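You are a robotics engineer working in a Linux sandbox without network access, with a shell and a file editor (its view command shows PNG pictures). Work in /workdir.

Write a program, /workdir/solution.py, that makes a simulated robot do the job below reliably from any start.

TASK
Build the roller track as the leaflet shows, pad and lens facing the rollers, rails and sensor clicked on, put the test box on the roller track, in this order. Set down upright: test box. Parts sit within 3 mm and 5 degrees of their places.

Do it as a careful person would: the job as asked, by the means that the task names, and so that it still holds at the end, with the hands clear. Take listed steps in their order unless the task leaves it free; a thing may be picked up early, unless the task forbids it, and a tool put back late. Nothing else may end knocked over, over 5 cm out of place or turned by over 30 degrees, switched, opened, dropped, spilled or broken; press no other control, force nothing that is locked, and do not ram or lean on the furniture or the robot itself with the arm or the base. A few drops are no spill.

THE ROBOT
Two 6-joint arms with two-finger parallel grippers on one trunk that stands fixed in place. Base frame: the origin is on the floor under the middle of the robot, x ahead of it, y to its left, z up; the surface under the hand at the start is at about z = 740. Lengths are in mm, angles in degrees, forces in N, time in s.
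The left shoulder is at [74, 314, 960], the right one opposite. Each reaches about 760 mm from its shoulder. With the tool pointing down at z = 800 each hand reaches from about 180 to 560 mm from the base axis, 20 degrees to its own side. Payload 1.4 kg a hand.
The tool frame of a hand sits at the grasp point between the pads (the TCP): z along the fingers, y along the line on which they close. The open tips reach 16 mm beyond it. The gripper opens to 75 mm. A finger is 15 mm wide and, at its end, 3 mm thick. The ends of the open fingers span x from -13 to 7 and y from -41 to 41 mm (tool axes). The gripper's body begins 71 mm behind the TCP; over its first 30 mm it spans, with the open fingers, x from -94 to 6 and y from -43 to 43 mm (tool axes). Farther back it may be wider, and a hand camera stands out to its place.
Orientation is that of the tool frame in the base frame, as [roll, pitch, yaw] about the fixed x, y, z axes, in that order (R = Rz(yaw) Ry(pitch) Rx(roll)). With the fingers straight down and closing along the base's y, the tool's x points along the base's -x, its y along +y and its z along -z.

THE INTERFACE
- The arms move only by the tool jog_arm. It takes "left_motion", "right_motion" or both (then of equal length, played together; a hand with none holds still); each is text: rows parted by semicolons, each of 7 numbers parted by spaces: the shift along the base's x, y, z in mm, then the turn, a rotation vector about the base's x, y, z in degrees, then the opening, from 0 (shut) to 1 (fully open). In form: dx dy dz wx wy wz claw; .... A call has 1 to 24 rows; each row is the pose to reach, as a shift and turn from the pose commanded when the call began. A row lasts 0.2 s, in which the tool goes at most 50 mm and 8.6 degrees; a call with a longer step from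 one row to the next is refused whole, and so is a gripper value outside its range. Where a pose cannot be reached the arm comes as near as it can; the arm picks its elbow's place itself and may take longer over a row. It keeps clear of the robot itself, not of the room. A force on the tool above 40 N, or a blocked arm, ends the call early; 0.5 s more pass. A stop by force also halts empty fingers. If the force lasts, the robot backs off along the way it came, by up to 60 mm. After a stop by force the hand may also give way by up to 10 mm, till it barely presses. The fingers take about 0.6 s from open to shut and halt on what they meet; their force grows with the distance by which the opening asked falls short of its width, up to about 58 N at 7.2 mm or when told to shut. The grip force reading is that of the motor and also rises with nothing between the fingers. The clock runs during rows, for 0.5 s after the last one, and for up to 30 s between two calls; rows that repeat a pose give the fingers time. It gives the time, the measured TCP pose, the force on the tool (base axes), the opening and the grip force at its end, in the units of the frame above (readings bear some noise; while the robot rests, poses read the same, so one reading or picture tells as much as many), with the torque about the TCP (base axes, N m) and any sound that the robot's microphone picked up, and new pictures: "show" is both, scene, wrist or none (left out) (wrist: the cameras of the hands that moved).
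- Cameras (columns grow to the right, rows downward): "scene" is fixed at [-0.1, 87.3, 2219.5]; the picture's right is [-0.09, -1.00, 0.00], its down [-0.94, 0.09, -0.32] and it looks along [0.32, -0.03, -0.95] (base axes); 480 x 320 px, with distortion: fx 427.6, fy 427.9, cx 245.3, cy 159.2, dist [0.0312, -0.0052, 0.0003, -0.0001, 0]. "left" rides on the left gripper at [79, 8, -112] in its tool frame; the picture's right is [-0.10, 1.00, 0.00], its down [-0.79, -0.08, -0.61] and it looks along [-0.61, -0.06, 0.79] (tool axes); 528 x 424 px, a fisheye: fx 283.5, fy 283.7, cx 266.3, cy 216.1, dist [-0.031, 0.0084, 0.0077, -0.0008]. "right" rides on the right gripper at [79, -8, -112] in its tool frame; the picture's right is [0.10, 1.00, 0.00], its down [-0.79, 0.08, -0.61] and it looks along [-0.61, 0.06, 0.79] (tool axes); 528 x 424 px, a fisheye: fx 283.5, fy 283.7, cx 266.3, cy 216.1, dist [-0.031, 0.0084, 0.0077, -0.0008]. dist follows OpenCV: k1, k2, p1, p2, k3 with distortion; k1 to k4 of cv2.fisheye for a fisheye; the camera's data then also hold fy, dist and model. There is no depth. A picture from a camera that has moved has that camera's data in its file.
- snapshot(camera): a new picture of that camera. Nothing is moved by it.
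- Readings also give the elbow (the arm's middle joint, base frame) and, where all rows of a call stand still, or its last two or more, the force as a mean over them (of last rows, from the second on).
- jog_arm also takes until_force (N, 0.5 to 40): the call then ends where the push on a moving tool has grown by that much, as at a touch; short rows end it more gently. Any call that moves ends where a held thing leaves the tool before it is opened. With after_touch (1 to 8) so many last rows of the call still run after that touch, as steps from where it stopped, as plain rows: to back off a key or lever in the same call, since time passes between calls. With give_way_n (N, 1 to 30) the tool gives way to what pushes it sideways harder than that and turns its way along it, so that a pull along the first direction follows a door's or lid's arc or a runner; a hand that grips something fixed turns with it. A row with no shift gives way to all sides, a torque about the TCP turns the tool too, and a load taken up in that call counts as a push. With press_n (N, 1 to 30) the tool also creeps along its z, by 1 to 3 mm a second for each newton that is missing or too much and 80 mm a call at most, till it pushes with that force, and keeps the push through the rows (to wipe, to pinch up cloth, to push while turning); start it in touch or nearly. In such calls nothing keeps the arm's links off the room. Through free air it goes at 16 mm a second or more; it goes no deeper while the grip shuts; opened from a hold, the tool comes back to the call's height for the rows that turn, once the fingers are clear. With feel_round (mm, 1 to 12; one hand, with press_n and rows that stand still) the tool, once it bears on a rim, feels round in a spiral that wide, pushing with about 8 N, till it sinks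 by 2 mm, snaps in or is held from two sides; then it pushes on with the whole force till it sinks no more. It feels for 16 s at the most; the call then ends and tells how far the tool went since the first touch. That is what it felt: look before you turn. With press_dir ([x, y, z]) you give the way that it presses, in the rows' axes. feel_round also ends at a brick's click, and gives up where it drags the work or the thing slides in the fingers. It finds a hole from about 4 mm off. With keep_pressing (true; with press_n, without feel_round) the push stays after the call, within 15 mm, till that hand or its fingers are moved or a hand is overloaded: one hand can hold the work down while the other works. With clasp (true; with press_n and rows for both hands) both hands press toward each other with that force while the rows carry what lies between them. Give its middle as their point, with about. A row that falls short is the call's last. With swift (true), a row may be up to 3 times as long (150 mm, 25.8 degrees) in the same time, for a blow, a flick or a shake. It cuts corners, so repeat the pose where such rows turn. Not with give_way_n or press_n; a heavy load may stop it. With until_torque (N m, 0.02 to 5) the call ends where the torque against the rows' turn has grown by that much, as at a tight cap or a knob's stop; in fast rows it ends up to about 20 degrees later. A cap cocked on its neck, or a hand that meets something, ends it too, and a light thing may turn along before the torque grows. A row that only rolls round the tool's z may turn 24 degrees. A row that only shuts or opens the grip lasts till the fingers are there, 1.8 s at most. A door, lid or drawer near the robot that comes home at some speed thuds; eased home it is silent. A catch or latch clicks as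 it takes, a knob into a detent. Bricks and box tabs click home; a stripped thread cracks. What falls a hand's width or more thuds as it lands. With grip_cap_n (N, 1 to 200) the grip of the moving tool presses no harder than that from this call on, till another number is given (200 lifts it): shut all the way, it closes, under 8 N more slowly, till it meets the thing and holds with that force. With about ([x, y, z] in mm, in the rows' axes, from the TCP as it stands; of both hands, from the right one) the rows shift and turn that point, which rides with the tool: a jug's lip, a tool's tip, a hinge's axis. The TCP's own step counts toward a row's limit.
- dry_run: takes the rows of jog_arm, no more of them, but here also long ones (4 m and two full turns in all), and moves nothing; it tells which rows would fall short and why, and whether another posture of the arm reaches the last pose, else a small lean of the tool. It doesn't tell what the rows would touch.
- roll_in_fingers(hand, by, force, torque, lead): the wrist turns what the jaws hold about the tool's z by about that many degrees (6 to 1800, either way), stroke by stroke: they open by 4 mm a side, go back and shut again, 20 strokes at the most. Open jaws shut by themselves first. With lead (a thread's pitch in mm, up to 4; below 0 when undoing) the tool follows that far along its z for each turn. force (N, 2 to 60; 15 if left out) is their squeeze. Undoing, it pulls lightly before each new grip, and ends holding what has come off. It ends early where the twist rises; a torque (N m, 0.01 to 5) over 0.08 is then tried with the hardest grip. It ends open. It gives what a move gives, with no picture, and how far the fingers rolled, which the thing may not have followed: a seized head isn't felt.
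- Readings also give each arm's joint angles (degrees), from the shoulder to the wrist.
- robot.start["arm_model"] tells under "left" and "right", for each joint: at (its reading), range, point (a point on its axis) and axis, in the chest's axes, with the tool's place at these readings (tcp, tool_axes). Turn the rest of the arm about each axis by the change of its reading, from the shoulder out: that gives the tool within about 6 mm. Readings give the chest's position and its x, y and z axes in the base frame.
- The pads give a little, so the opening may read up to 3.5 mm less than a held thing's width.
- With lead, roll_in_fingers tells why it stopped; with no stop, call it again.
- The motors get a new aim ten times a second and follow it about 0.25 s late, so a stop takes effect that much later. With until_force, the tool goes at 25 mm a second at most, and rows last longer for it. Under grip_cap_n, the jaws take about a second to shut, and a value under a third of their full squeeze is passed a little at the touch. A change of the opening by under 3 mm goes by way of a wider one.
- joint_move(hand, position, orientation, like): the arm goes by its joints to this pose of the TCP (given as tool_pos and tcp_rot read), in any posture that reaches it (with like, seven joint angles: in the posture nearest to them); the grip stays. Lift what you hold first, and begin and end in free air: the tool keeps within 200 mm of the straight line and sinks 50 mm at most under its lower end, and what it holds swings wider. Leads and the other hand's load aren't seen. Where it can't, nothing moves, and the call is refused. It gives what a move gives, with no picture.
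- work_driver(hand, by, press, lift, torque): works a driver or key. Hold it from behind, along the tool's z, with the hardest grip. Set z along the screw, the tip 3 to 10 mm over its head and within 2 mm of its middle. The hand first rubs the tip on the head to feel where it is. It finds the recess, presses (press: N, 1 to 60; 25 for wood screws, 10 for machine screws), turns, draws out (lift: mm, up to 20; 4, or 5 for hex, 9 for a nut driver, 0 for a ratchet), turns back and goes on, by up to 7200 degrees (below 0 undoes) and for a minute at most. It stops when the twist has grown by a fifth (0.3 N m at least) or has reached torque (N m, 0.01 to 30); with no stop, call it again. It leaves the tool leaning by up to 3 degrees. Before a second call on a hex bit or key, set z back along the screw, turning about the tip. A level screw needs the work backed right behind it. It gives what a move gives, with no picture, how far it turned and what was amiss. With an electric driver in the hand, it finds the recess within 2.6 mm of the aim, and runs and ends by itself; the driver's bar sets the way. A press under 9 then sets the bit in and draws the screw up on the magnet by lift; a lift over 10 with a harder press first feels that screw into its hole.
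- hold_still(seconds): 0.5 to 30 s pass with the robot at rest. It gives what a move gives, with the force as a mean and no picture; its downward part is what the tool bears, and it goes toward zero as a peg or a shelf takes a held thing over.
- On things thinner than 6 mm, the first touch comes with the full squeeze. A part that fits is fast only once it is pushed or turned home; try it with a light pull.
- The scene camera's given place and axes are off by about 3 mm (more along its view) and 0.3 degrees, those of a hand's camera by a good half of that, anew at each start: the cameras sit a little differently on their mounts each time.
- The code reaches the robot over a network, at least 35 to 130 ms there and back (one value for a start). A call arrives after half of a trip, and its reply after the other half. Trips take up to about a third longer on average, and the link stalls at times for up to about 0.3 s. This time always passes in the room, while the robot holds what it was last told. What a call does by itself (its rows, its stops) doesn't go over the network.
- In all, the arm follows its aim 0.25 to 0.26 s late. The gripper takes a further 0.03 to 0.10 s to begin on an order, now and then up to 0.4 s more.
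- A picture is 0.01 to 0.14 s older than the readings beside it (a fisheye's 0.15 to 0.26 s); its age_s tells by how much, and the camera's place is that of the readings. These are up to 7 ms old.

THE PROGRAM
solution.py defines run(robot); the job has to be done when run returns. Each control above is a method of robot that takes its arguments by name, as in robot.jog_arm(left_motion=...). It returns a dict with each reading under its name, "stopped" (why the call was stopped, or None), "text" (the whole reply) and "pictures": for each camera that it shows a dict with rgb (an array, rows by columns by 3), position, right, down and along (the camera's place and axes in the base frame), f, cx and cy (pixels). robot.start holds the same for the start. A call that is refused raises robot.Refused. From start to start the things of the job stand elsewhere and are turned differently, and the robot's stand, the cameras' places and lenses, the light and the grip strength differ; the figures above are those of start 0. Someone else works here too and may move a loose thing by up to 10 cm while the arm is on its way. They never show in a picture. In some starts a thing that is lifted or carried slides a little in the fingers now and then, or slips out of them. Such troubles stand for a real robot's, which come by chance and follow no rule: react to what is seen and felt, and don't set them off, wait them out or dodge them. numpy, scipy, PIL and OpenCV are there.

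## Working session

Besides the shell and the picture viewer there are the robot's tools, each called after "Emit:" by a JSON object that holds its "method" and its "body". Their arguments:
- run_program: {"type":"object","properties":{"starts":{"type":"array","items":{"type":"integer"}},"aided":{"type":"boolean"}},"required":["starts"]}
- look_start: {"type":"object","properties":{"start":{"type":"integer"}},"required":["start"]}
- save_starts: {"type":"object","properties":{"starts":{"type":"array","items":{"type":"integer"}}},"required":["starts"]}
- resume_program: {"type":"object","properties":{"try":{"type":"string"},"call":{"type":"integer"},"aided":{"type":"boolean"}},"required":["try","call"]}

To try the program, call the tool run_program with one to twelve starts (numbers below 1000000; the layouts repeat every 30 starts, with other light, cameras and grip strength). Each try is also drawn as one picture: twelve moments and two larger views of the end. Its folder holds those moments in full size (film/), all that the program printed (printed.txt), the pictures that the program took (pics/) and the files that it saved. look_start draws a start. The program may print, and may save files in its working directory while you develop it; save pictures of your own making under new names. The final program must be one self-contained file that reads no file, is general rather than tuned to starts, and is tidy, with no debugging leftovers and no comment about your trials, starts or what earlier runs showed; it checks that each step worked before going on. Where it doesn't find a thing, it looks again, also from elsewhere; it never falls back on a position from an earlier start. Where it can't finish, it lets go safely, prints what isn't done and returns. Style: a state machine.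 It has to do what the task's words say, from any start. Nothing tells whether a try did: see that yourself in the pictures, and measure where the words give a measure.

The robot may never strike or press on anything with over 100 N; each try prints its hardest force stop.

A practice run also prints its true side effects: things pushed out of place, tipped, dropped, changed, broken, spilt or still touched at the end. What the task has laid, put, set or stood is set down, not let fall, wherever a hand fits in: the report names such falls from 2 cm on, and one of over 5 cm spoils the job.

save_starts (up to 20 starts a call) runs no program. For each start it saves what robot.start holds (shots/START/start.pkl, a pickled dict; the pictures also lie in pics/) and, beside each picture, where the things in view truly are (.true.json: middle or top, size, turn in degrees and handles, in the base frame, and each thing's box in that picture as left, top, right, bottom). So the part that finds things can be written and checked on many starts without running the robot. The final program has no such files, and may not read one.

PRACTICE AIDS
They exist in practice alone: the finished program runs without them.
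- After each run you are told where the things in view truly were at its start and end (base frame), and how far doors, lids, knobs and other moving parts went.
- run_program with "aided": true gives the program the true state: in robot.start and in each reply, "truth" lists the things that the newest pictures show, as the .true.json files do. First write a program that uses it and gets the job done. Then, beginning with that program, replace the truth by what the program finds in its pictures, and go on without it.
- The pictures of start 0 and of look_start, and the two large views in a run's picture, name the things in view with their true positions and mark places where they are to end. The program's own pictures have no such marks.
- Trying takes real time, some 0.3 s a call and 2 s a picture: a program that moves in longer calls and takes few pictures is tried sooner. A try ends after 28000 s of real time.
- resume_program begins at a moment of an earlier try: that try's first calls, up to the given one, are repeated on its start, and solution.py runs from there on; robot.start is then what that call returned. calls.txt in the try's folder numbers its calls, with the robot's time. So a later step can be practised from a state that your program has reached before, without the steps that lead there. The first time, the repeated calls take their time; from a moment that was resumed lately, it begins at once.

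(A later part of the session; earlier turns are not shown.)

View /tmp/m0.png

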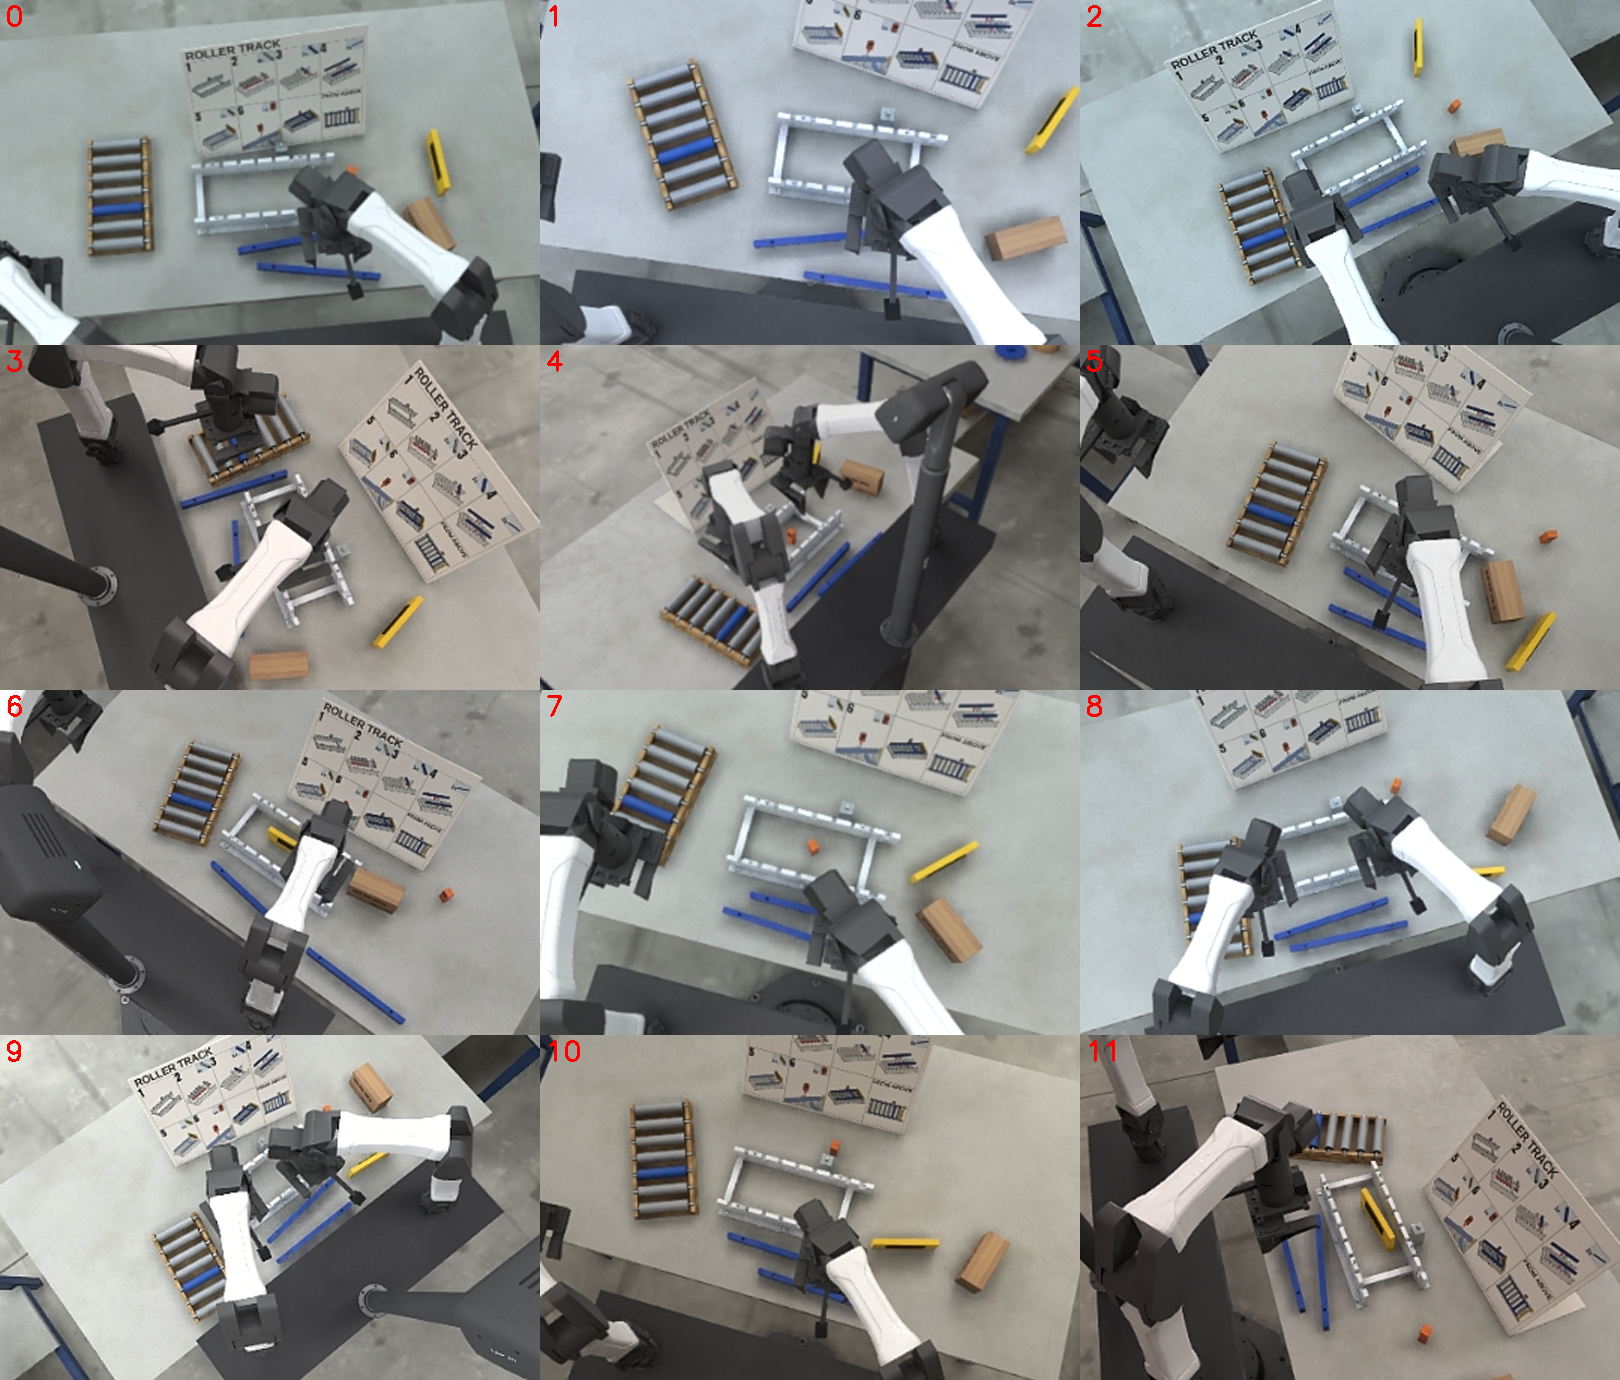

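View /tmp/m1.png

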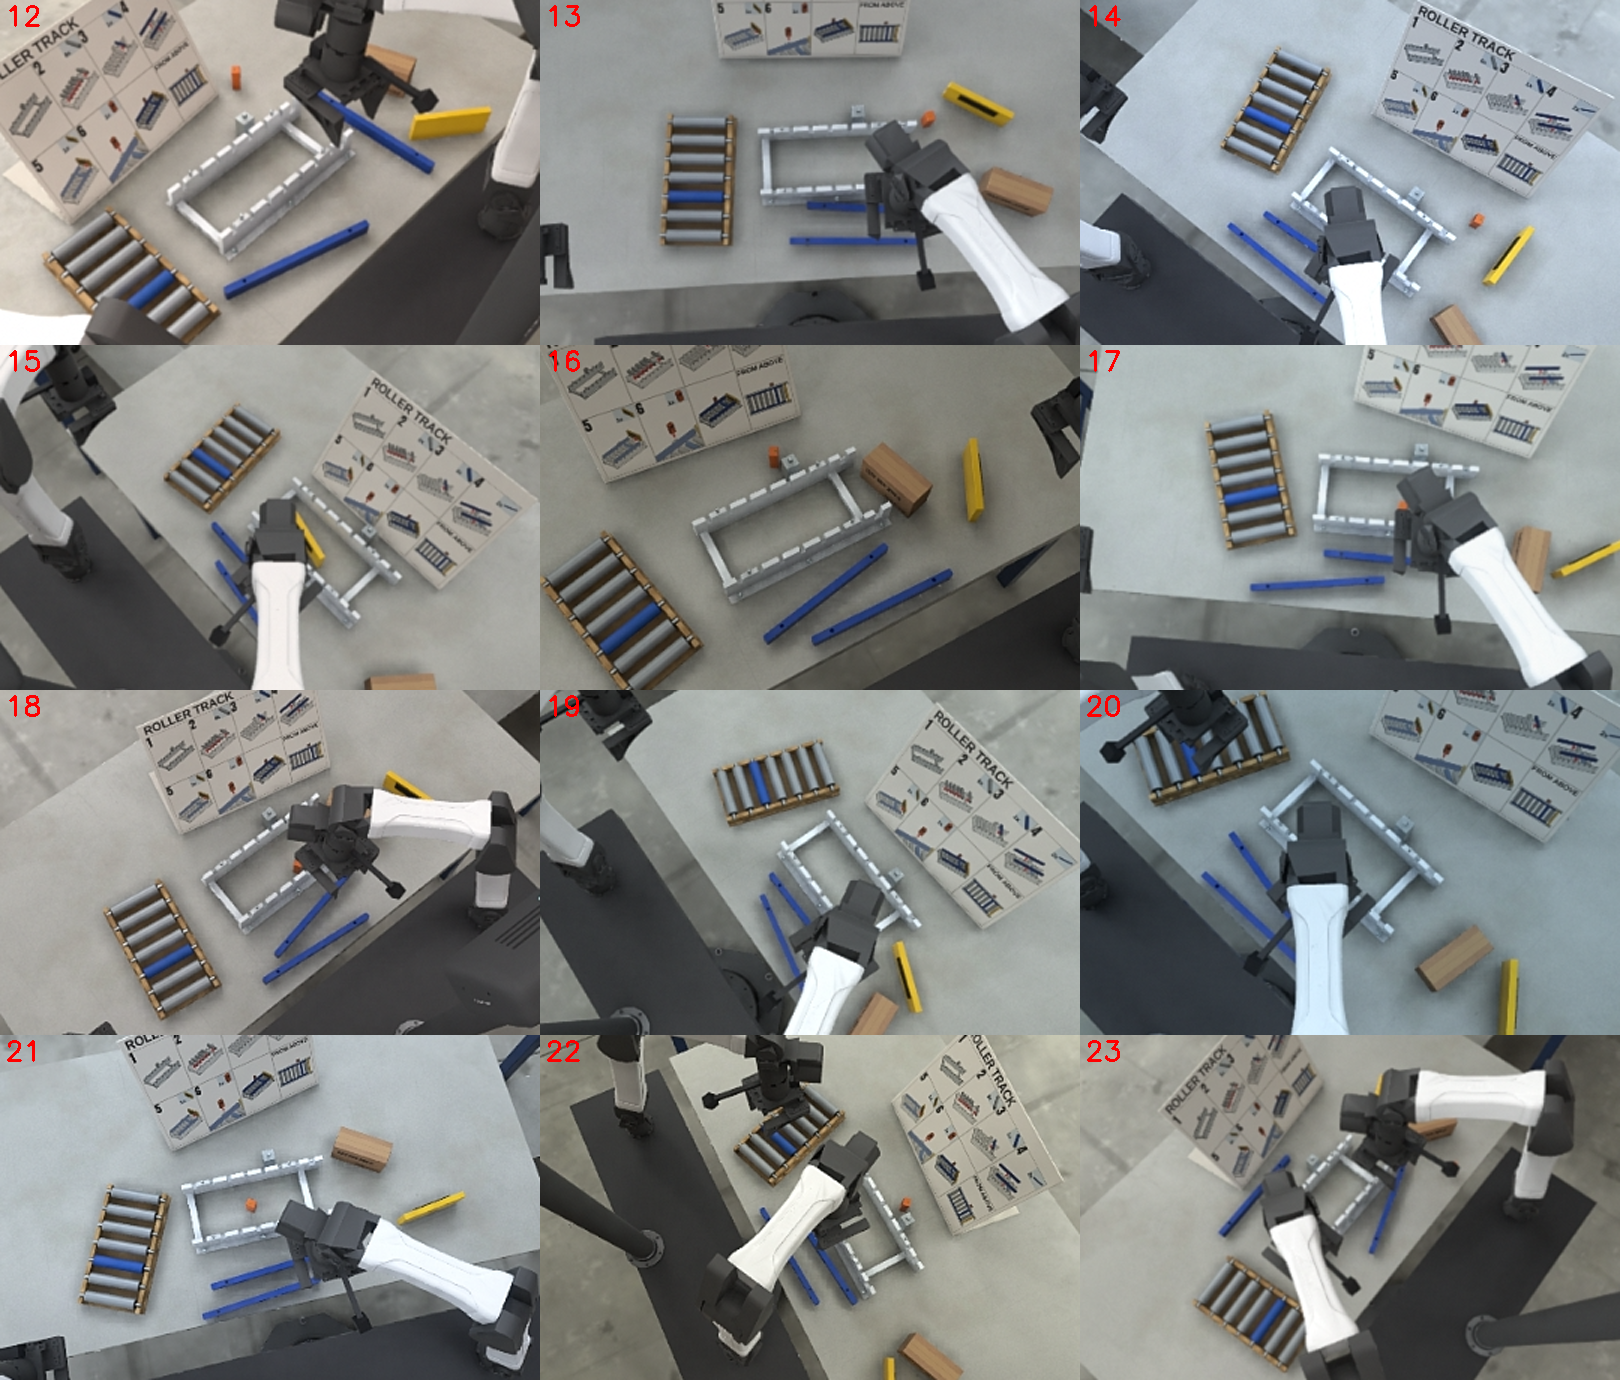

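View /tmp/m2.png

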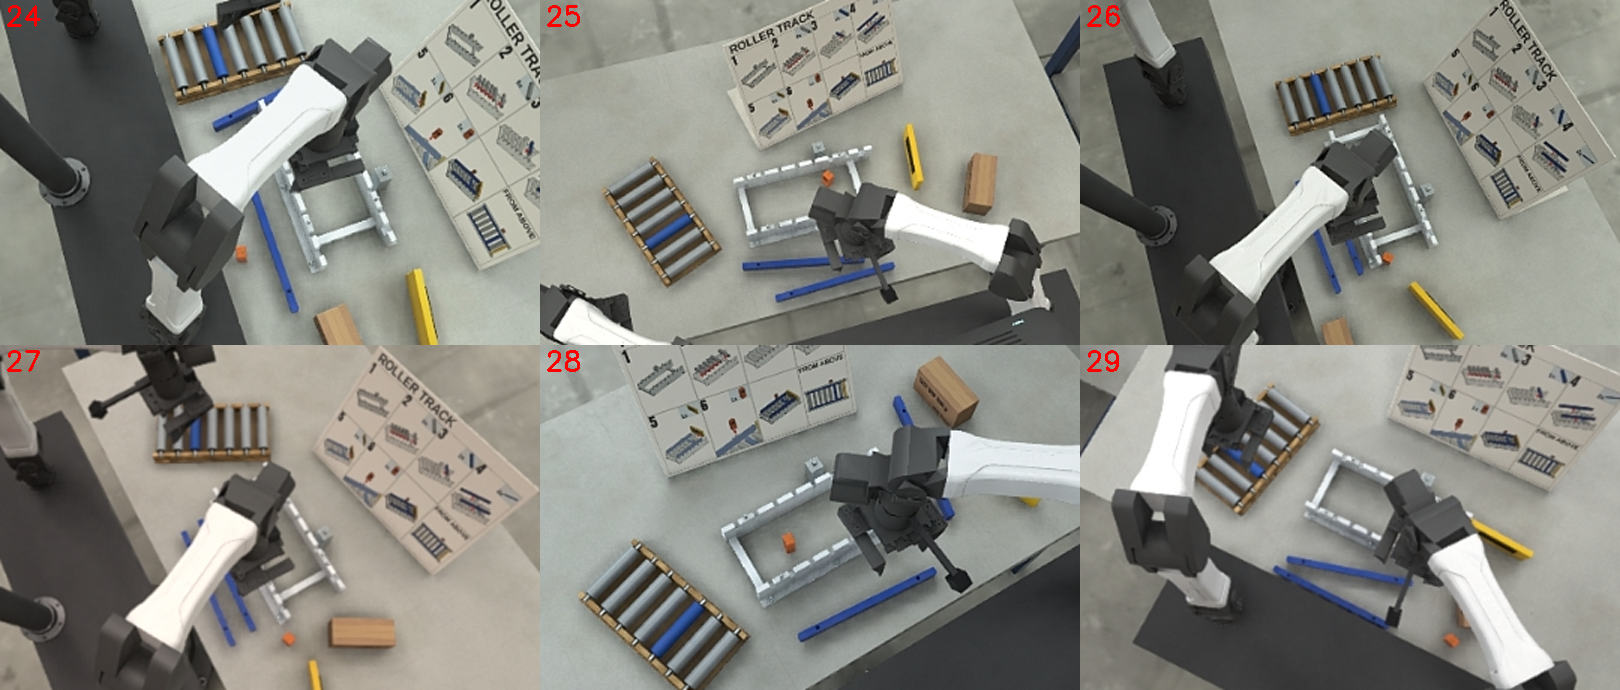

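```bash
cd /workdir; python3 -c "
import pickle, numpy as np
for i in range(30):
    s=pickle.load(open(f'shots/{i}/start.pkl','rb'))
    p=s['pictures']['scene']
    print(i,p['position'],p['along'].round(2),p['f'],p['rgb'].shape,s['pictures']['left']['rgb'].shape,s['pictures']['left']['f'],s['pictures']['right']['f'],s['left_tool_pos'],s['right_tool_pos'],s['chest position'],s['arm_model']['left']['point'][0])
"
```

```text
0 [-1.0000e-01  8.7300e+01  2.2195e+03] [ 0.32 -0.03 -0.95] 427.6 (320, 480, 3) (424, 528, 3) 283.5 283.5 [216.2, 509.5, 985.1] [265.9, -65.3, 1008.2] [-0.0, 0.0, 959.9] [60.0, 300.0, -40.9]
1 [ 181.2   19.2 1962.2] [ 0.16  0.02 -0.99] 399.8 (320, 480, 3) (424, 528, 3) 283.5 283.5 [238.1, 488.9, 985.4] [254.8, -96.4, 1022.2] [0.2, 0.1, 959.8] [60.0, 300.0, -40.9]
2 [ 268.1  294.2 1891.2] [ 0.17 -0.09 -0.98] 279.4 (320, 480, 3) (424, 528, 3) 283.5 283.5 [324.5, 281.7, 1016.4] [271.1, -20.8, 986.0] [0.2, 0.0, 959.9] [60.0, 300.0, -40.9]
3 [ 241.6 -258.8 1818.9] [ 0.09  0.24 -0.97] 293.3 (320, 480, 3) (424, 528, 3) 283.5 283.5 [289.9, 165.9, 985.8] [315.6, -108.8, 985.8] [0.1, 0.1, 960.0] [60.0, 300.0, -40.9]
4 [-391.6  801.9 2185.8] [ 0.41 -0.5  -0.76] 427.6 (320, 480, 3) (424, 528, 3) 283.5 283.5 [308.9, 128.3, 987.4] [312.9, -115.5, 985.6] [-0.0, 0.0, 960.0] [60.0, 300.0, -40.9]
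5 [ 108.5 -111.1 1853.3] [ 0.25  0.13 -0.96] 320.2 (320, 480, 3) (424, 528, 3) 283.5 283.5 [267.9, 456.7, 984.0] [311.4, -116.0, 985.4] [0.0, -0.1, 960.0] [60.0, 300.0, -40.9]
6 [ -66.3 -401.4 2187.8] [ 0.27  0.2  -0.94] 391.5 (320, 480, 3) (424, 528, 3) 283.5 283.5 [284.8, 432.0, 1007.1] [317.0, -233.3, 985.6] [0.0, -0.2, 959.8] [60.0, 300.0, -40.9]
7 [ 260.1   48.5 1854.2] [ 0.16  0.04 -0.99] 339.7 (320, 480, 3) (424, 528, 3) 283.5 283.5 [304.0, 373.2, 1018.6] [273.4, -11.4, 985.7] [0.2, 0.0, 960.0] [60.0, 300.0, -40.9]
8 [  92.1    4.5 2192.8] [ 0.18 -0.05 -0.98] 405.0 (320, 480, 3) (424, 528, 3) 283.5 283.5 [316.0, 103.8, 985.9] [301.9, -148.9, 987.6] [-0.1, -0.1, 960.0] [60.0, 300.0, -40.9]
9 [ 158.5  219.1 1881.2] [ 0.13 -0.1  -0.99] 254.2 (320, 480, 3) (424, 528, 3) 283.5 283.5 [296.4, 155.4, 986.0] [268.9, -40.7, 986.1] [-0.1, 0.1, 959.9] [60.0, 300.0, -40.9]
10 [ 114.8  -41.1 2249.2] [ 0.21  0.06 -0.98] 427.6 (320, 480, 3) (424, 528, 3) 283.5 283.5 [194.8, 523.0, 984.4] [271.0, -25.7, 986.0] [0.1, -0.0, 959.9] [60.0, 300.0, -40.9]
11 [ 265.5 -578.2 1758.1] [ 0.16  0.51 -0.85] 329.0 (320, 480, 3) (424, 528, 3) 283.5 283.5 [243.8, 484.1, 985.0] [257.7, -93.0, 1025.6] [-0.1, 0.0, 960.0] [60.0, 300.0, -40.9]
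12 [ -73.9  370.1 1727.1] [ 0.41 -0.41 -0.81] 427.6 (320, 480, 3) (424, 528, 3) 283.5 283.5 [278.7, 438.5, 983.9] [281.9, -178.0, 1018.3] [0.0, -0.0, 960.0] [60.0, 300.0, -40.9]
13 [ 229.2   44.5 1878.4] [ 0.18 -0.01 -0.98] 347.2 (320, 480, 3) (424, 528, 3) 283.5 283.5 [258.6, 470.6, 984.7] [310.6, -125.4, 986.2] [0.2, 0.0, 960.2] [60.0, 300.0, -40.9]
14 [ 233.7  -96.3 1859.8] [ 0.2   0.16 -0.97] 330.6 (320, 480, 3) (424, 528, 3) 283.5 283.5 [222.1, 506.1, 985.9] [268.3, -47.9, 986.4] [-0.2, -0.0, 959.9] [60.0, 300.0, -40.9]
15 [ 123.9 -208.5 1827.5] [ 0.25  0.28 -0.93] 321.4 (320, 480, 3) (424, 528, 3) 283.5 283.5 [229.8, 495.0, 984.5] [267.0, -59.0, 985.4] [0.0, 0.0, 959.8] [60.0, 300.0, -40.9]
16 [  76.9  193.  1820.2] [ 0.33 -0.18 -0.93] 406.1 (320, 480, 3) (424, 528, 3) 283.5 283.5 [219.6, 508.8, 984.7] [295.7, -410.8, 983.6] [-0.0, 0.0, 960.0] [60.0, 300.0, -40.9]
17 [ 194.6   25.4 1914.3] [ 0.18  0.02 -0.98] 360.6 (320, 480, 3) (424, 528, 3) 283.5 283.5 [235.1, 491.8, 1020.9] [316.9, -105.7, 985.6] [-0.0, -0.2, 960.1] [60.0, 300.0, -40.9]
18 [  43.8  319.4 2187.6] [ 0.26 -0.21 -0.94] 427.6 (320, 480, 3) (424, 528, 3) 283.5 283.5 [231.6, 494.2, 1010.3] [264.8, -64.3, 1019.0] [0.1, -0.1, 960.0] [60.0, 300.0, -40.9]
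19 [ 264.7 -165.7 1815.2] [ 0.15  0.2  -0.97] 306.8 (320, 480, 3) (424, 528, 3) 283.5 283.5 [239.8, 488.0, 985.3] [310.8, -120.7, 985.9] [0.0, -0.1, 960.2] [60.0, 300.0, -40.9]
20 [ 223.6 -163.  1873.8] [ 0.15  0.15 -0.98] 395.5 (320, 480, 3) (424, 528, 3) 283.5 283.5 [338.6, 303.4, 985.4] [271.3, -27.5, 986.0] [0.1, -0.0, 960.1] [60.0, 300.0, -40.9]
21 [ 202.6  153.6 1871.2] [ 0.21 -0.05 -0.98] 318.0 (320, 480, 3) (424, 528, 3) 283.5 283.5 [177.5, 531.4, 1023.4] [272.5, 5.8, 985.3] [0.2, -0.0, 960.1] [60.0, 300.0, -40.9]
22 [ 180.6 -365.9 1846.4] [ 0.12  0.24 -0.96] 288.2 (320, 480, 3) (424, 528, 3) 283.5 283.5 [314.5, 110.2, 986.1] [291.9, -162.8, 1008.8] [-0.2, -0.0, 960.0] [60.0, 300.0, -40.9]
23 [ 163.2  229.2 1795.6] [ 0.19 -0.23 -0.96] 272.4 (320, 480, 3) (424, 528, 3) 283.5 283.5 [309.3, 124.1, 986.2] [304.7, -134.2, 985.9] [-0.1, 0.1, 960.0] [60.0, 300.0, -40.9]
24 [ 172.8 -404.1 1797.7] [ 0.1   0.28 -0.96] 377.5 (320, 480, 3) (424, 528, 3) 283.5 283.5 [291.3, 163.0, 986.4] [305.7, -132.2, 985.7] [-0.0, -0.1, 959.9] [60.0, 300.0, -40.9]
25 [ -11.6  212.6 2215.1] [ 0.34 -0.09 -0.94] 427.6 (320, 480, 3) (424, 528, 3) 283.5 283.5 [203.1, 521.9, 985.7] [270.9, -4.2, 985.6] [-0.0, 0.3, 959.8] [60.0, 300.0, -40.9]
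26 [ 261.1 -338.9 1807.6] [ 0.1   0.27 -0.96] 300.5 (320, 480, 3) (424, 528, 3) 283.5 283.5 [256.7, 469.4, 984.7] [299.9, -141.8, 985.4] [-0.1, 0.1, 959.9] [60.0, 300.0, -40.9]
27 [ 254.8 -339.5 1801.8] [ 0.16  0.28 -0.95] 316.1 (320, 480, 3) (424, 528, 3) 283.5 283.5 [340.3, 204.3, 987.7] [308.8, -124.7, 985.8] [0.0, 0.2, 960.0] [60.0, 300.0, -40.9]
28 [  85.8  295.5 1863.8] [ 0.31 -0.18 -0.94] 407.8 (320, 480, 3) (424, 528, 3) 283.5 283.5 [194.6, 524.0, 984.9] [273.0, 11.5, 984.9] [-0.0, -0.1, 960.1] [60.0, 300.0, -40.9]
29 [ 136.7   74.  1869.6] [ 0.16  0.08 -0.98] 331.5 (320, 480, 3) (424, 528, 3) 283.5 283.5 [309.9, 403.9, 985.8] [271.9, 10.6, 985.3] [0.1, 0.1, 960.1] [60.0, 300.0, -40.9]
```

```bash
mkdir -p /workdir/dev && cd /workdir/dev && cat > kin0.py <<'EOF'
import pickle, numpy as np
from scipy.spatial.transform import Rotation as Rot
np.set_printoptions(precision=2,suppress=True,linewidth=160)
def zero_model(m):
    P=np.array(m['point'],float);A=np.array(m['axis'],float);q=np.array(m['at'],float)
    tcp=np.array(m['tcp'],float);R=np.array(m['tool_axes'],float)
    return P,A,q,tcp,R
def fk(m,q):
    P,A,q0,tcp,R=zero_model(m)
    T=np.eye(4); pts=[];axs=[]
    for i in range(7):
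        if np.linalg.norm(A[i])<.5: continue
        a=A[i]/np.linalg.norm(A[i])
        pts.append(T[:3,:3]@P[i]+T[:3,3]);axs.append(T[:3,:3]@a)
        r=Rot.from_rotvec(a*np.radians(q[i]-q0[i])).as_matrix()
        M=np.eye(4);M[:3,:3]=r;M[:3,3]=P[i]-r@P[i]
        T=T@M
    return T[:3,:3]@tcp+T[:3,3],T[:3,:3]@R.T,np.array(pts),np.array(axs)
for s in [0,4]:
    st=pickle.load(open(f'../shots/{s}/start.pkl','rb'))
    for h in ['left','right']:
        m=st['arm_model'][h]
        p,R,pts,axs=fk(m,[0,0,0,90,90,90,0])
        print(h,p,R.ravel());print(np.hstack([pts,axs]))
        print(Rot.from_euler('xyz',st[h+'_tcp_rot'],degrees=True).as_matrix().ravel().round(4).tolist(), m['tool_axes'])
EOF
python3 kin0.py
```

```text
left [280.93 300.08  83.7 ] [-1. -0. -0. -0.  1.  0. -0.  0. -1.]
[[ 60.   300.   -40.9    0.     0.    -1.  ]
 [ 79.94 299.98   0.     0.     1.     0.  ]
 [ 80.01 299.95 263.95   0.     1.    -0.  ]
 [325.01 299.97 324.05   0.     1.    -0.  ]
 [364.43 299.99 249.99   1.    -0.     0.  ]
 [324.94 299.99 214.74   0.    -0.     1.  ]]
[-1.0, -0.0017, -0.0035, -0.0017, 0.9999, 0.0157, 0.0035, 0.0157, -0.9999] [[-1.0, -0.0026, 0.0029], [-0.0025, 0.9999, 0.0156], [-0.003, 0.0155, -0.9999]]
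right [ 280.92 -300.     83.72] [-1. -0. -0. -0.  1. -0.  0. -0. -1.]
[[  60.   -300.    -40.9     0.      0.      1.  ]
 [  79.95 -299.97   -0.      0.      1.      0.  ]
 [  79.97 -299.95  263.99    0.      1.      0.  ]
 [ 325.   -300.03  323.99    0.      1.     -0.  ]
 [ 364.47 -299.98  249.94   -1.      0.      0.  ]
 [ 325.01 -300.04  214.69   -0.     -0.     -1.  ]]
[-1.0, -0.0035, 0.0052, -0.0035, 1.0, 0.0, -0.0052, 0.0, -1.0] [[-1.0, -0.0032, -0.0051], [-0.0032, 1.0, -0.0001], [0.0051, -0.0001, -1.0]]
left [280.98 300.01  83.69] [-1. -0. -0. -0.  1. -0. -0. -0. -1.]
[[ 60.   300.   -40.9    0.     0.    -1.  ]
 [ 80.03 299.96   0.     0.     1.     0.  ]
 [ 80.01 299.96 264.04   0.     1.    -0.  ]
 [324.98 299.96 324.     0.     1.     0.  ]
 [364.52 300.02 249.98   1.    -0.    -0.  ]
 [325.05 299.98 214.69   0.     0.     1.  ]]
[-0.9999, 0.0036, 0.0104, 0.0035, 0.9999, -0.014, -0.0105, -0.014, -0.9998] [[-1.0, 0.0031, -0.0097], [0.0032, 0.9999, -0.0143], [0.0096, -0.0143, -0.9999]]
right [ 281.05 -299.99   83.65] [-1. -0. -0. -0.  1.  0.  0.  0. -1.]
[[  60.   -300.    -40.9     0.      0.      1.  ]
 [  80.03 -300.01    0.      0.      1.      0.  ]
 [  79.97 -299.98  263.94    0.      1.     -0.  ]
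 [ 325.03 -299.97  323.93    0.      1.     -0.  ]
 [ 364.49 -300.01  249.99   -1.      0.      0.  ]
 [ 325.01 -299.97  214.63   -0.      0.     -1.  ]]
[-1.0, -0.0035, 0.0, -0.0035, 1.0, -0.0035, -0.0, -0.0035, -1.0] [[-1.0, -0.0042, -0.0003], [-0.0042, 1.0, -0.0037], [0.0003, -0.0037, -1.0]]
```

```bash
cd /workdir/dev && cat > base0.py <<'EOF'
import pickle, os, time
import numpy as np
import cv2
from scipy.spatial.transform import Rotation as Rot
np.set_printoptions(precision=1,suppress=True,linewidth=160)
def rot(v): return Rot.from_rotvec(np.asarray(v,float),degrees=True).as_matrix()
def rvec(R): return Rot.from_matrix(R).as_rotvec(degrees=True)
DOWN=np.diag([-1.,1.,-1.])
def tool(yaw=0,pitch=0,roll=0):
    return rot([0,0,yaw])@rot([roll,0,0])@rot([0,-pitch,0])@DOWN
class X:
    def __init__(s,robot):
        s.r=robot; s.last=robot.start; s.log=[]; s.claw={'left':1,'right':1}
    def pose(s,h):
        return np.array(s.last[h+'_tool_pos']),Rot.from_euler('xyz',s.last[h+'_tcp_rot'],degrees=True).as_matrix()
    def go(s,h,p,R=None,claw=None,step=40,**kw):
        p0,R0=s.pose(h)
        d=np.array(p,float)-p0; w=np.zeros(3) if R is None else rvec(R@R0.T)
        if claw is not None: s.claw[h]=claw
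        n=int(max(1,np.ceil(np.linalg.norm(d)/step),np.ceil(np.linalg.norm(w)/8)))
        rows=';'.join(' '.join('%.2f'%v for v in [*(d*k/n),*(w*k/n),s.claw[h]]) for k in range(1,n+1))
        s.last=s.r.jog_arm(**{h+'_motion':rows},**kw)
        p1,R1=s.pose(h)
        print(h,'go',np.array(p),'err',p1-p,(rvec(R1@R.T) if R is not None else ''),s.last['stopped'],'F',s.last[h+'_wrist_force'],'w',s.last[h+'_grip_width'],s.last[h+'_joint angles'],s.last['clock'])
        return s.last
    def snap(s,c,tag=''):
        r=s.r.snapshot(camera=c)
        s.log.append((tag,c,r,{k:v for k,v in s.last.items() if k!='pictures'}))
        return r
    def save(s):
        pickle.dump(s.log,open('log.pkl','wb'))
EOF
cat > e1.py <<'EOF'
def run(robot):
    x=X(robot)
    print(os.getcwd(),os.listdir('.'),os.path.exists('/workdir/dev'))
    print([a for a in dir(robot) if a[0]!='_'])
    x.go('left',[250,450,1000],tool(0))
    print(x.last['text'])
    r=x.snap('scene'); print(r.keys()); print(r['text'])
    for p,pit in [([520,-60,1000],60),([520,-160,1000],60),([520,-260,1000],60),([540,-260,900],60),([540,-160,900],60),([540,-60,900],60)]:
        x.go('right',p,tool(0,pit))
        x.snap('right')
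    x.go('right',[400,-90,950],tool(0,20))
    x.snap('right')
    x.go('right',[400,-90,880],tool(0,0))
    x.snap('right')
    x.go('right',[450,-170,880],tool(0,10))
    x.snap('right')
    x.go('right',[400,-300,950],tool(0,0))
    x.snap('scene')
    x.save()
EOF
cat base0.py e1.py > ../solution.py
```

```text
(no output)
```

Emit:
{"method": "run_program", "body": {"starts": [24]}}

```text
start 24: the program ran to its end; ended at 18 s after 22 calls; force stops 0; side effects: none; picture: runs/003_start24/film.png
truly, at the start (base frame, mm): track roller middle [205.0, 213.0, 766.0], turned 178.0 degrees; track roller middle [247.0, 212.0, 766.0], turned 178.0 degrees; track roller middle [331.0, 209.0, 766.0], turned 178.0 degrees; track roller middle [373.0, 208.0, 766.0], turned 178.0 degrees; track roller middle [415.0, 207.0, 766.0], turned 178.0 degrees; brake roller middle [289.0, 210.0, 766.0], turned 178.0 degrees; track roller middle [457.0, 205.0, 766.0], turned 178.0 degrees; end stop middle [476.0, -414.0, 771.0], turned 168.0 degrees; guide rail middle [378.0, 82.0, 753.0], turned -171.0 degrees; guide rail middle [266.0, -192.0, 753.0], turned -91.0 degrees; photo sensor middle [205.0, -204.0, 765.0], turned -105.0 degrees; test box middle [321.0, -419.0, 775.0], turned 92.0 degrees; roller track top [405.0, -91.0, 796.0], turned -90.0 degrees; roller cradle middle [330.0, 209.0, 754.0], turned -92.0 degrees; leaflet middle [696.0, -161.0, 873.0], turned -86.0 degrees
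truly, at the end (base frame, mm): track roller middle [205.0, 213.0, 766.0], turned 178.0 degrees; track roller middle [247.0, 212.0, 766.0], turned 178.0 degrees; track roller middle [331.0, 209.0, 766.0], turned 178.0 degrees; track roller middle [373.0, 208.0, 766.0], turned 178.0 degrees; track roller middle [415.0, 207.0, 766.0], turned 178.0 degrees; brake roller middle [289.0, 210.0, 766.0], turned 178.0 degrees; track roller middle [457.0, 205.0, 766.0], turned 178.0 degrees; end stop middle [476.0, -414.0, 771.0], turned 168.0 degrees; guide rail middle [378.0, 82.0, 753.0], turned -171.0 degrees; guide rail middle [266.0, -192.0, 753.0], turned -91.0 degrees; photo sensor middle [205.0, -204.0, 765.0], turned -105.0 degrees; test box middle [321.0, -419.0, 775.0], turned 92.0 degrees; roller track top [405.0, -91.0, 796.0], turned -90.0 degrees; leaflet middle [696.0, -161.0, 873.0], turned -86.0 degrees; roller cradle middle [330.0, 209.0, 754.0], turned -92.0 degrees
/workdir/runs/003_start24 ['.link', 'solution.py', 'printed.txt', 'pics'] True
['Refused', 'start']
left go [ 250  450 1000] err [-0.2  0.8  0. ] [ 0.4  0.1 -0.1] None F [-3.3, -2.3, -2.4] w 74.9 [-32.6, 1.3, 0.0, 98.8, 79.8, 90.4, -32.7] 2.2
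clock: 2.2
left_tool_pos: [249.8, 450.8, 1000.0]
left_tcp_rot: [179.6, -0.1, 179.9]
left_wrist_force: [-3.3, -2.3, -2.4]
left_wrist_torque: [0.0, -0.01, 0.07]
left_grip_width: 74.9
left_gripper_force: 0.1
left_joint angles: [-32.6, 1.3, 0.0, 98.8, 79.8, 90.4, -32.7]
left_elbow: [81.6, 314.5, 1222.4]
right_tool_pos: [305.7, -132.0, 985.7]
right_tcp_rot: [179.6, 0.0, -179.8]
right_wrist_force: [-0.7, 0.1, -0.7]
right_wrist_torque: [0.0, -0.01, 0.02]
right_grip_width: 75.1
right_gripper_force: 0.1
right_joint angles: [30.0, 13.6, 0.0, 88.0, 78.2, 89.7, 29.8]
right_elbow: [131.2, -260.2, 1218.5]
left joints allow a turn about the tool's z of: [80.0, -160.0]
chest position: [-0.0, -0.1, 959.9]
chest axes: [[1.0, 0.0, 0.0], [0.0, 1.0, 0.0], [0.0, 0.0, 1.0]]
dict_keys(['stopped', 'text', 'taken', 'pictures'])
taken
right go [ 520  -60 1000] err [0.7 0.4 3.9] [ 0.4 -0.1  0.1] None F [-2.5, -2.1, -0.2] w 75.1 [35.3, 18.8, 0.0, 94.6, 11.6, 119.8, 19.7] 4.6
right go [ 520 -160 1000] err [ 0.   1.6 -3.2] [-0.3  0.2 -0.1] None F [3.2, 1.1, 0.5] w 75.1 [22.8, 8.8, 0.0, 109.4, 4.1, 109.8, 11.8] 6.0
right go [ 520 -260 1000] err [-1.8 -0.4 -2.3] [-0.2  0.3 -0.2] None F [5.4, 0.4, 0.5] w 75.1 [6.8, 2.6, 0.0, 116.5, 1.4, 96.0, 3.4] 7.3
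right go [ 540 -260  900] err [ 2.6 -0.5  6.5] [ 0.  -0.7  0.1] None F [-0.4, 0.8, 2.0] w 75.1 [6.2, 16.4, 0.0, 124.1, -21.0, 95.4, 3.0] 8.8
right go [ 540 -160  900] err [-1.8 -3.7 -2.6] [ 0.2 -0.1  0. ] None F [-4.8, -1.2, -1.0] w 75.1 [20.9, 21.0, 0.0, 119.0, -18.4, 107.8, 10.9] 10.2
right go [540 -60 900] err [ 1.3  1.7 -0.8] [-0.2  0.1  0.1] None F [-4.0, -3.4, -1.0] w 75.1 [33.9, 30.3, 0.0, 103.2, -8.6, 118.8, 18.4] 11.5
right go [400 -90 950] err [-2.9  1.4 -3.7] [-0.4  0.6  0.1] None F [-4.9, -2.2, -2.0] w 75.1 [33.4, 21.0, 0.0, 86.8, 56.0, 100.9, 31.7] 13.3
right go [400 -90 880] err [ 0.6 -0.9  5. ] [ 0.1 -0.6 -0.3] None F [-4.2, -2.3, -0.9] w 75.1 [28.6, 38.9, 0.0, 73.9, 66.6, 90.2, 28.9] 14.7
right go [ 450 -170  880] err [-0.6  2.3 -3.8] [-0.   1.   0.2] None F [0.9, -0.1, 0.5] w 75.1 [18.0, 34.9, 0.0, 81.6, 54.9, 92.7, 17.6] 16.1
right go [ 400 -300  950] err [ 0.5 -2.5 -3.3] [-0.4  0.2  0. ] None F [1.4, 0.0, -1.2] w 75.1 [-0.2, 25.4, 0.0, 81.1, 73.7, 90.4, -0.3] 17.6
```

```bash
cd /workdir; ls -R runs/003_start24 | head -80; cat runs/003_start24/calls.txt | cut -c1-200 | head; cat > dev/view.py <<'EOF'
import cv2, numpy as np, pickle, sys
def undist(pic, yaw=0,pitch=0,f=700,W=1000,H=800,flip=True):
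    """virtual pinhole view"""
    from scipy.spatial.transform import Rotation as Rot
    u,v=np.meshgrid(np.arange(W)-W/2,np.arange(H)-H/2)
    if flip: u,v=-u,-v
    d=np.stack([u,v,np.full_like(u,f)],-1)@Rot.from_euler('xy',[pitch,yaw],degrees=True).as_matrix().T
    r=np.hypot(d[...,0],d[...,1]);th=np.arctan2(r,d[...,2]);k=pic['dist']
    t=th*(1+k[0]*th**2+k[1]*th**4+k[2]*th**6+k[3]*th**8)/np.maximum(r,1e-9)
    return cv2.remap(pic['rgb'],(pic['f']*t*d[...,0]+pic['cx']).astype('f4'),(pic['fy']*t*d[...,1]+pic['cy']).astype('f4'),cv2.INTER_CUBIC)
def save(n,im): cv2.imwrite(n,np.ascontiguousarray(im[...,::-1]))
def grid(ims,c):
    ims=list(ims)
    while len(ims)%c: ims.append(ims[0]*0)
    return np.vstack([np.hstack(ims[i:i+c]) for i in range(0,len(ims),c)])
EOF
cd dev; python3 -c "
from view import *
L=pickle.load(open('../runs/003_start24/log.pkl','rb'))
print(L[1][2]['pictures']['right'].keys())
save('/tmp/a.png',grid([l[2]['pictures']['right']['rgb'][::-1,::-1] for l in L if l[1]=='right'],3))
"
```

```text
runs/003_start24:
calls.txt
film
film.png
log.pkl
pics
printed.txt
solution.py

runs/003_start24/film:
00_0s.png
01_0s.png
02_2s.png
03_2s.png
04_8s.png
05_8s.png
06_13s.png
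07_13s.png
08_18s.png
09_18s.png
10_18s.png
11_18s.png

runs/003_start24/pics:
000_left.json
000_left.png
000_right.json
000_right.png
000_scene.json
000_scene.png
002_scene.json
002_scene.png
004_right.json
004_right.png
006_right.json
006_right.png
008_right.json
008_right.png
011_right.json
011_right.png
013_right.json
013_right.png
015_right.json
015_right.png
018_right.json
018_right.png
020_right.json
020_right.png
022_right.json
022_right.png
024_scene.json
024_scene.png
1 2.2 s jog_arm
2 2.4 s snapshot
3 4.6 s jog_arm
4 4.7 s snapshot
5 6.0 s jog_arm
6 6.1 s snapshot
7 7.3 s jog_arm
8 7.6 s snapshot
9 8.8 s jog_arm
10 8.9 s snapshot
dict_keys(['position', 'right', 'down', 'along', 'f', 'cx', 'cy', 'fy', 'dist', 'model', 'age_s', 'rgb'])
```

View /tmp/a.png

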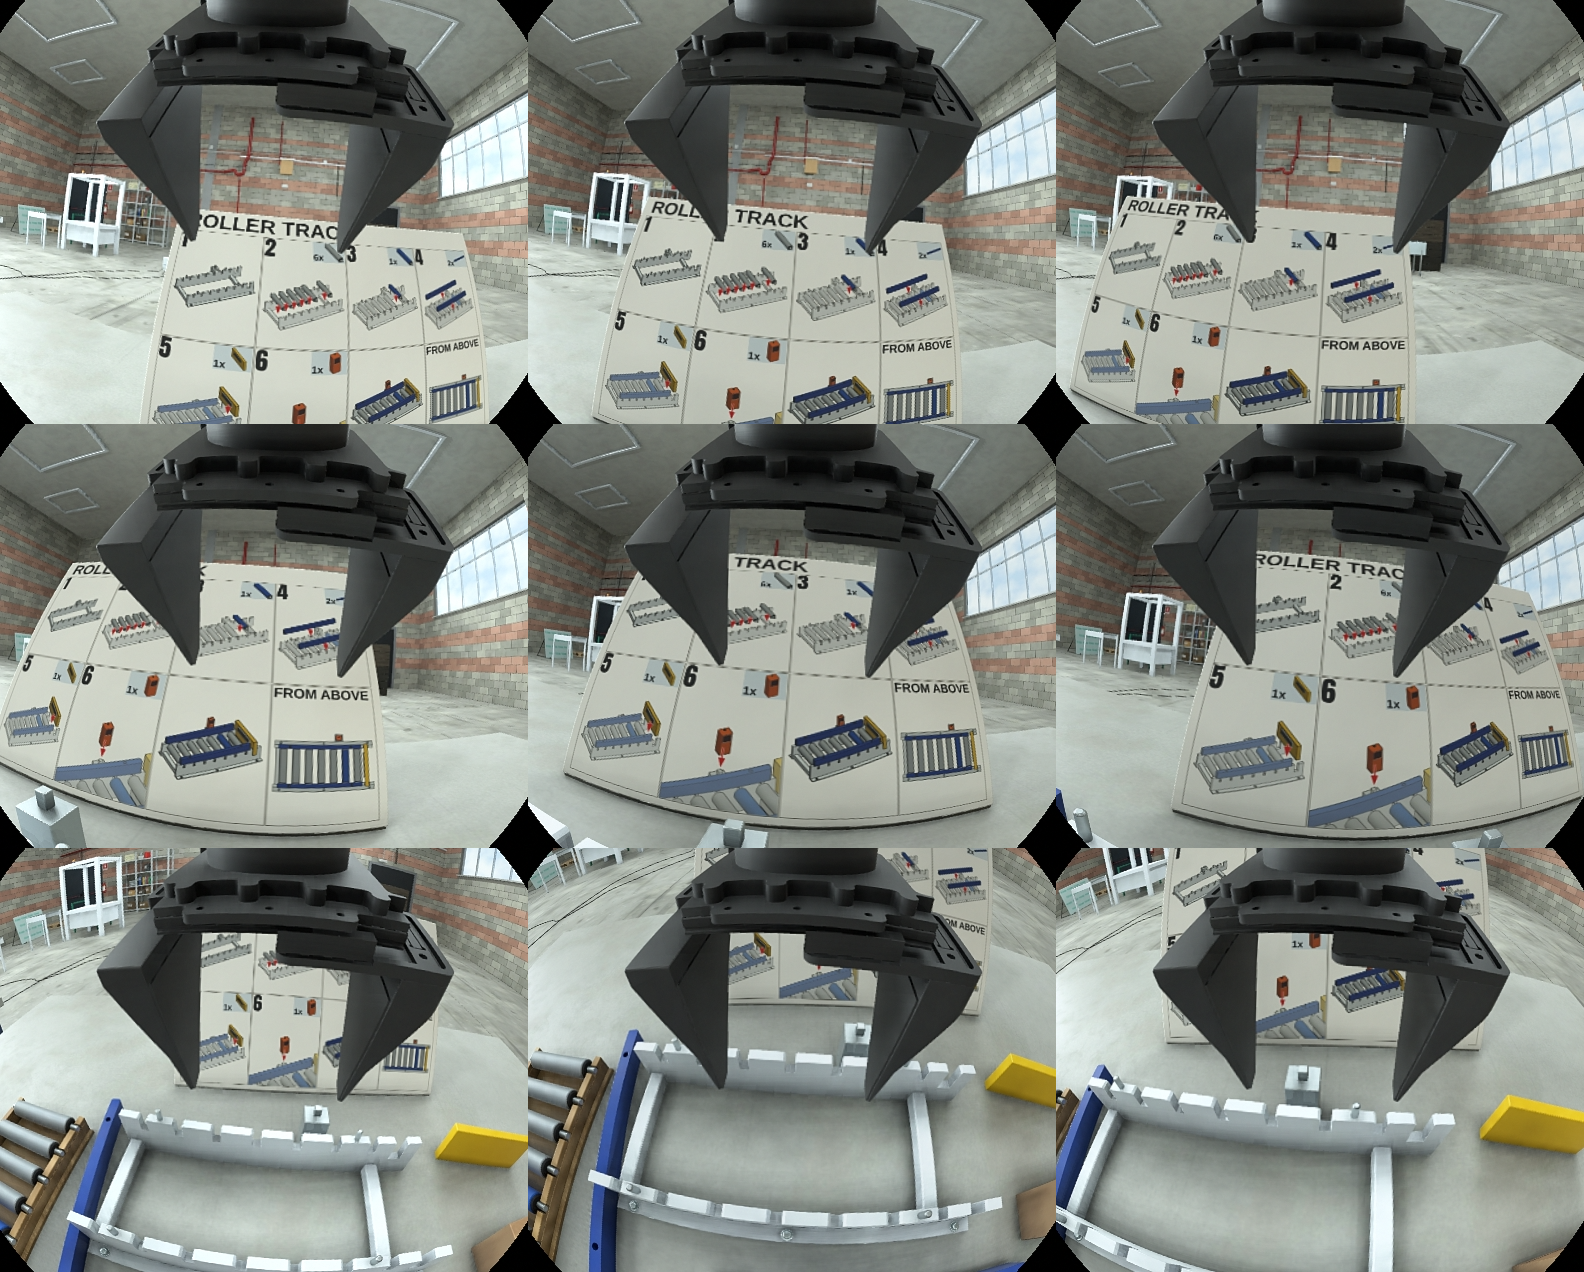

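```bash
cd /workdir/dev; python3 -c "
from view import *
L=pickle.load(open('../runs/003_start24/log.pkl','rb'))
P=[l[2]['pictures']['right'] for l in L if l[1]=='right']
a=undist(P[1],0,25,f=850,W=1500,H=450)
b=undist(P[3],6,25,f=1000,W=1500,H=600)
save('/tmp/a.png',np.vstack([undist(P[1],0,17,f=950,W=1500,H=450),b]))
"
```

```text
(no output)
```

View /tmp/a.png

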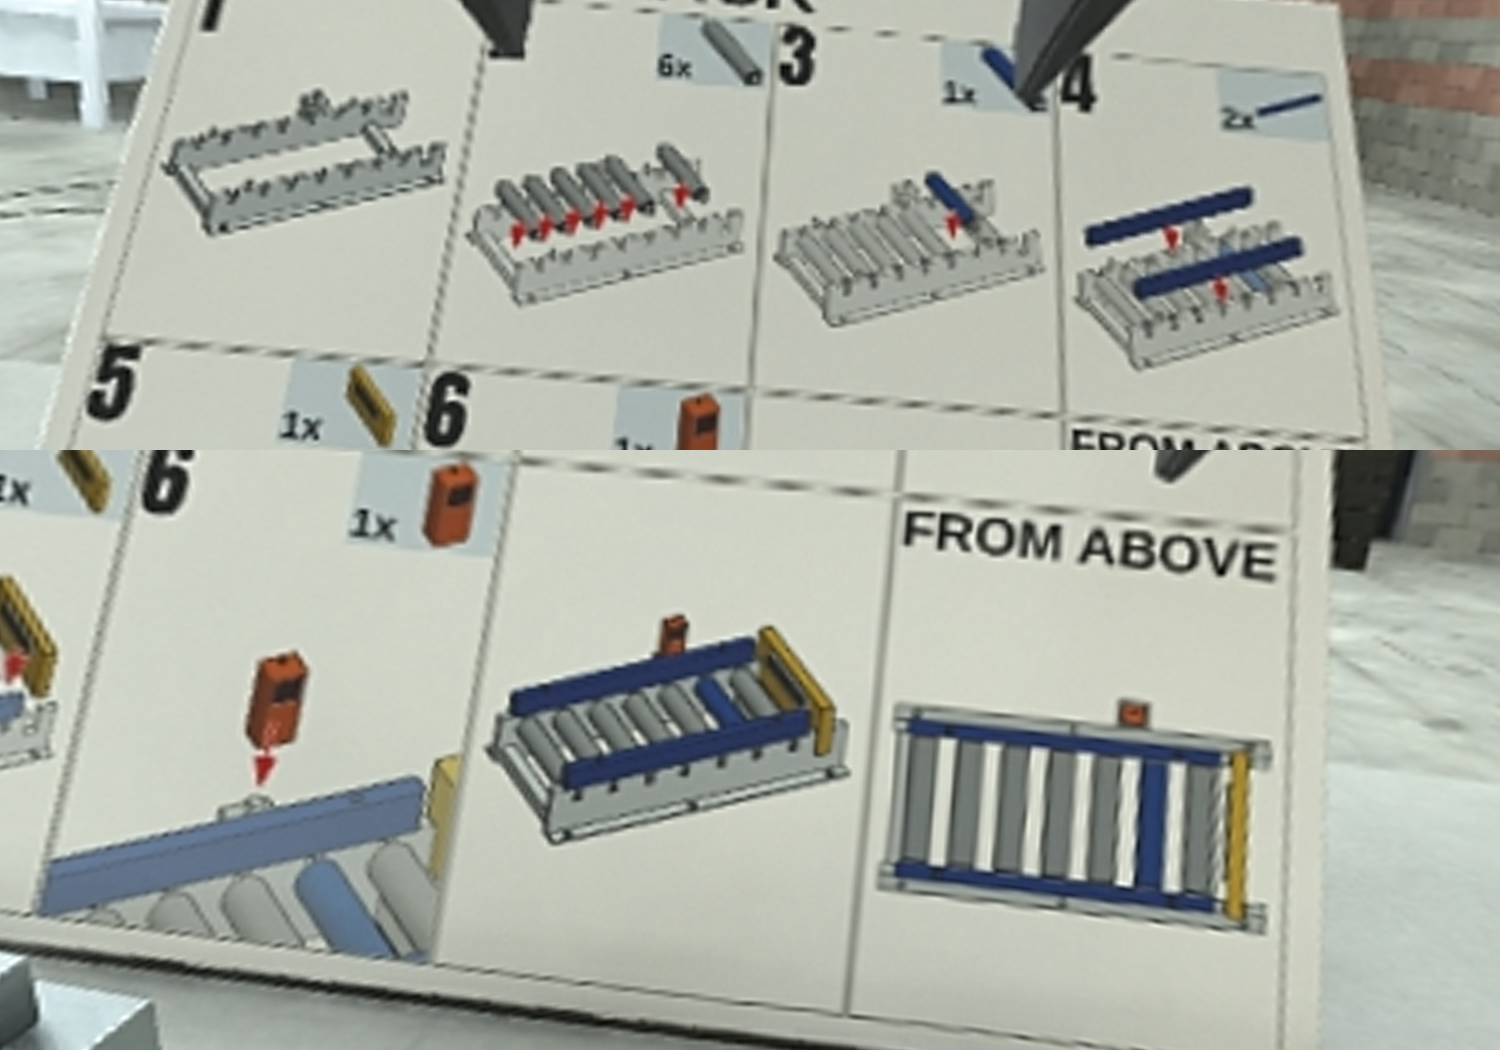

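```bash
cd /workdir/dev; python3 -c "
from view import *
L=pickle.load(open('../runs/003_start24/log.pkl','rb'))
P=[l[2]['pictures']['right'] for l in L if l[1]=='right']
save('/tmp/a.png',cv2.resize(P[7]['rgb'][::-1,::-1][160:424,20:528],None,fx=3,fy=3,interpolation=cv2.INTER_CUBIC))
"
```

```text
(no output)
```

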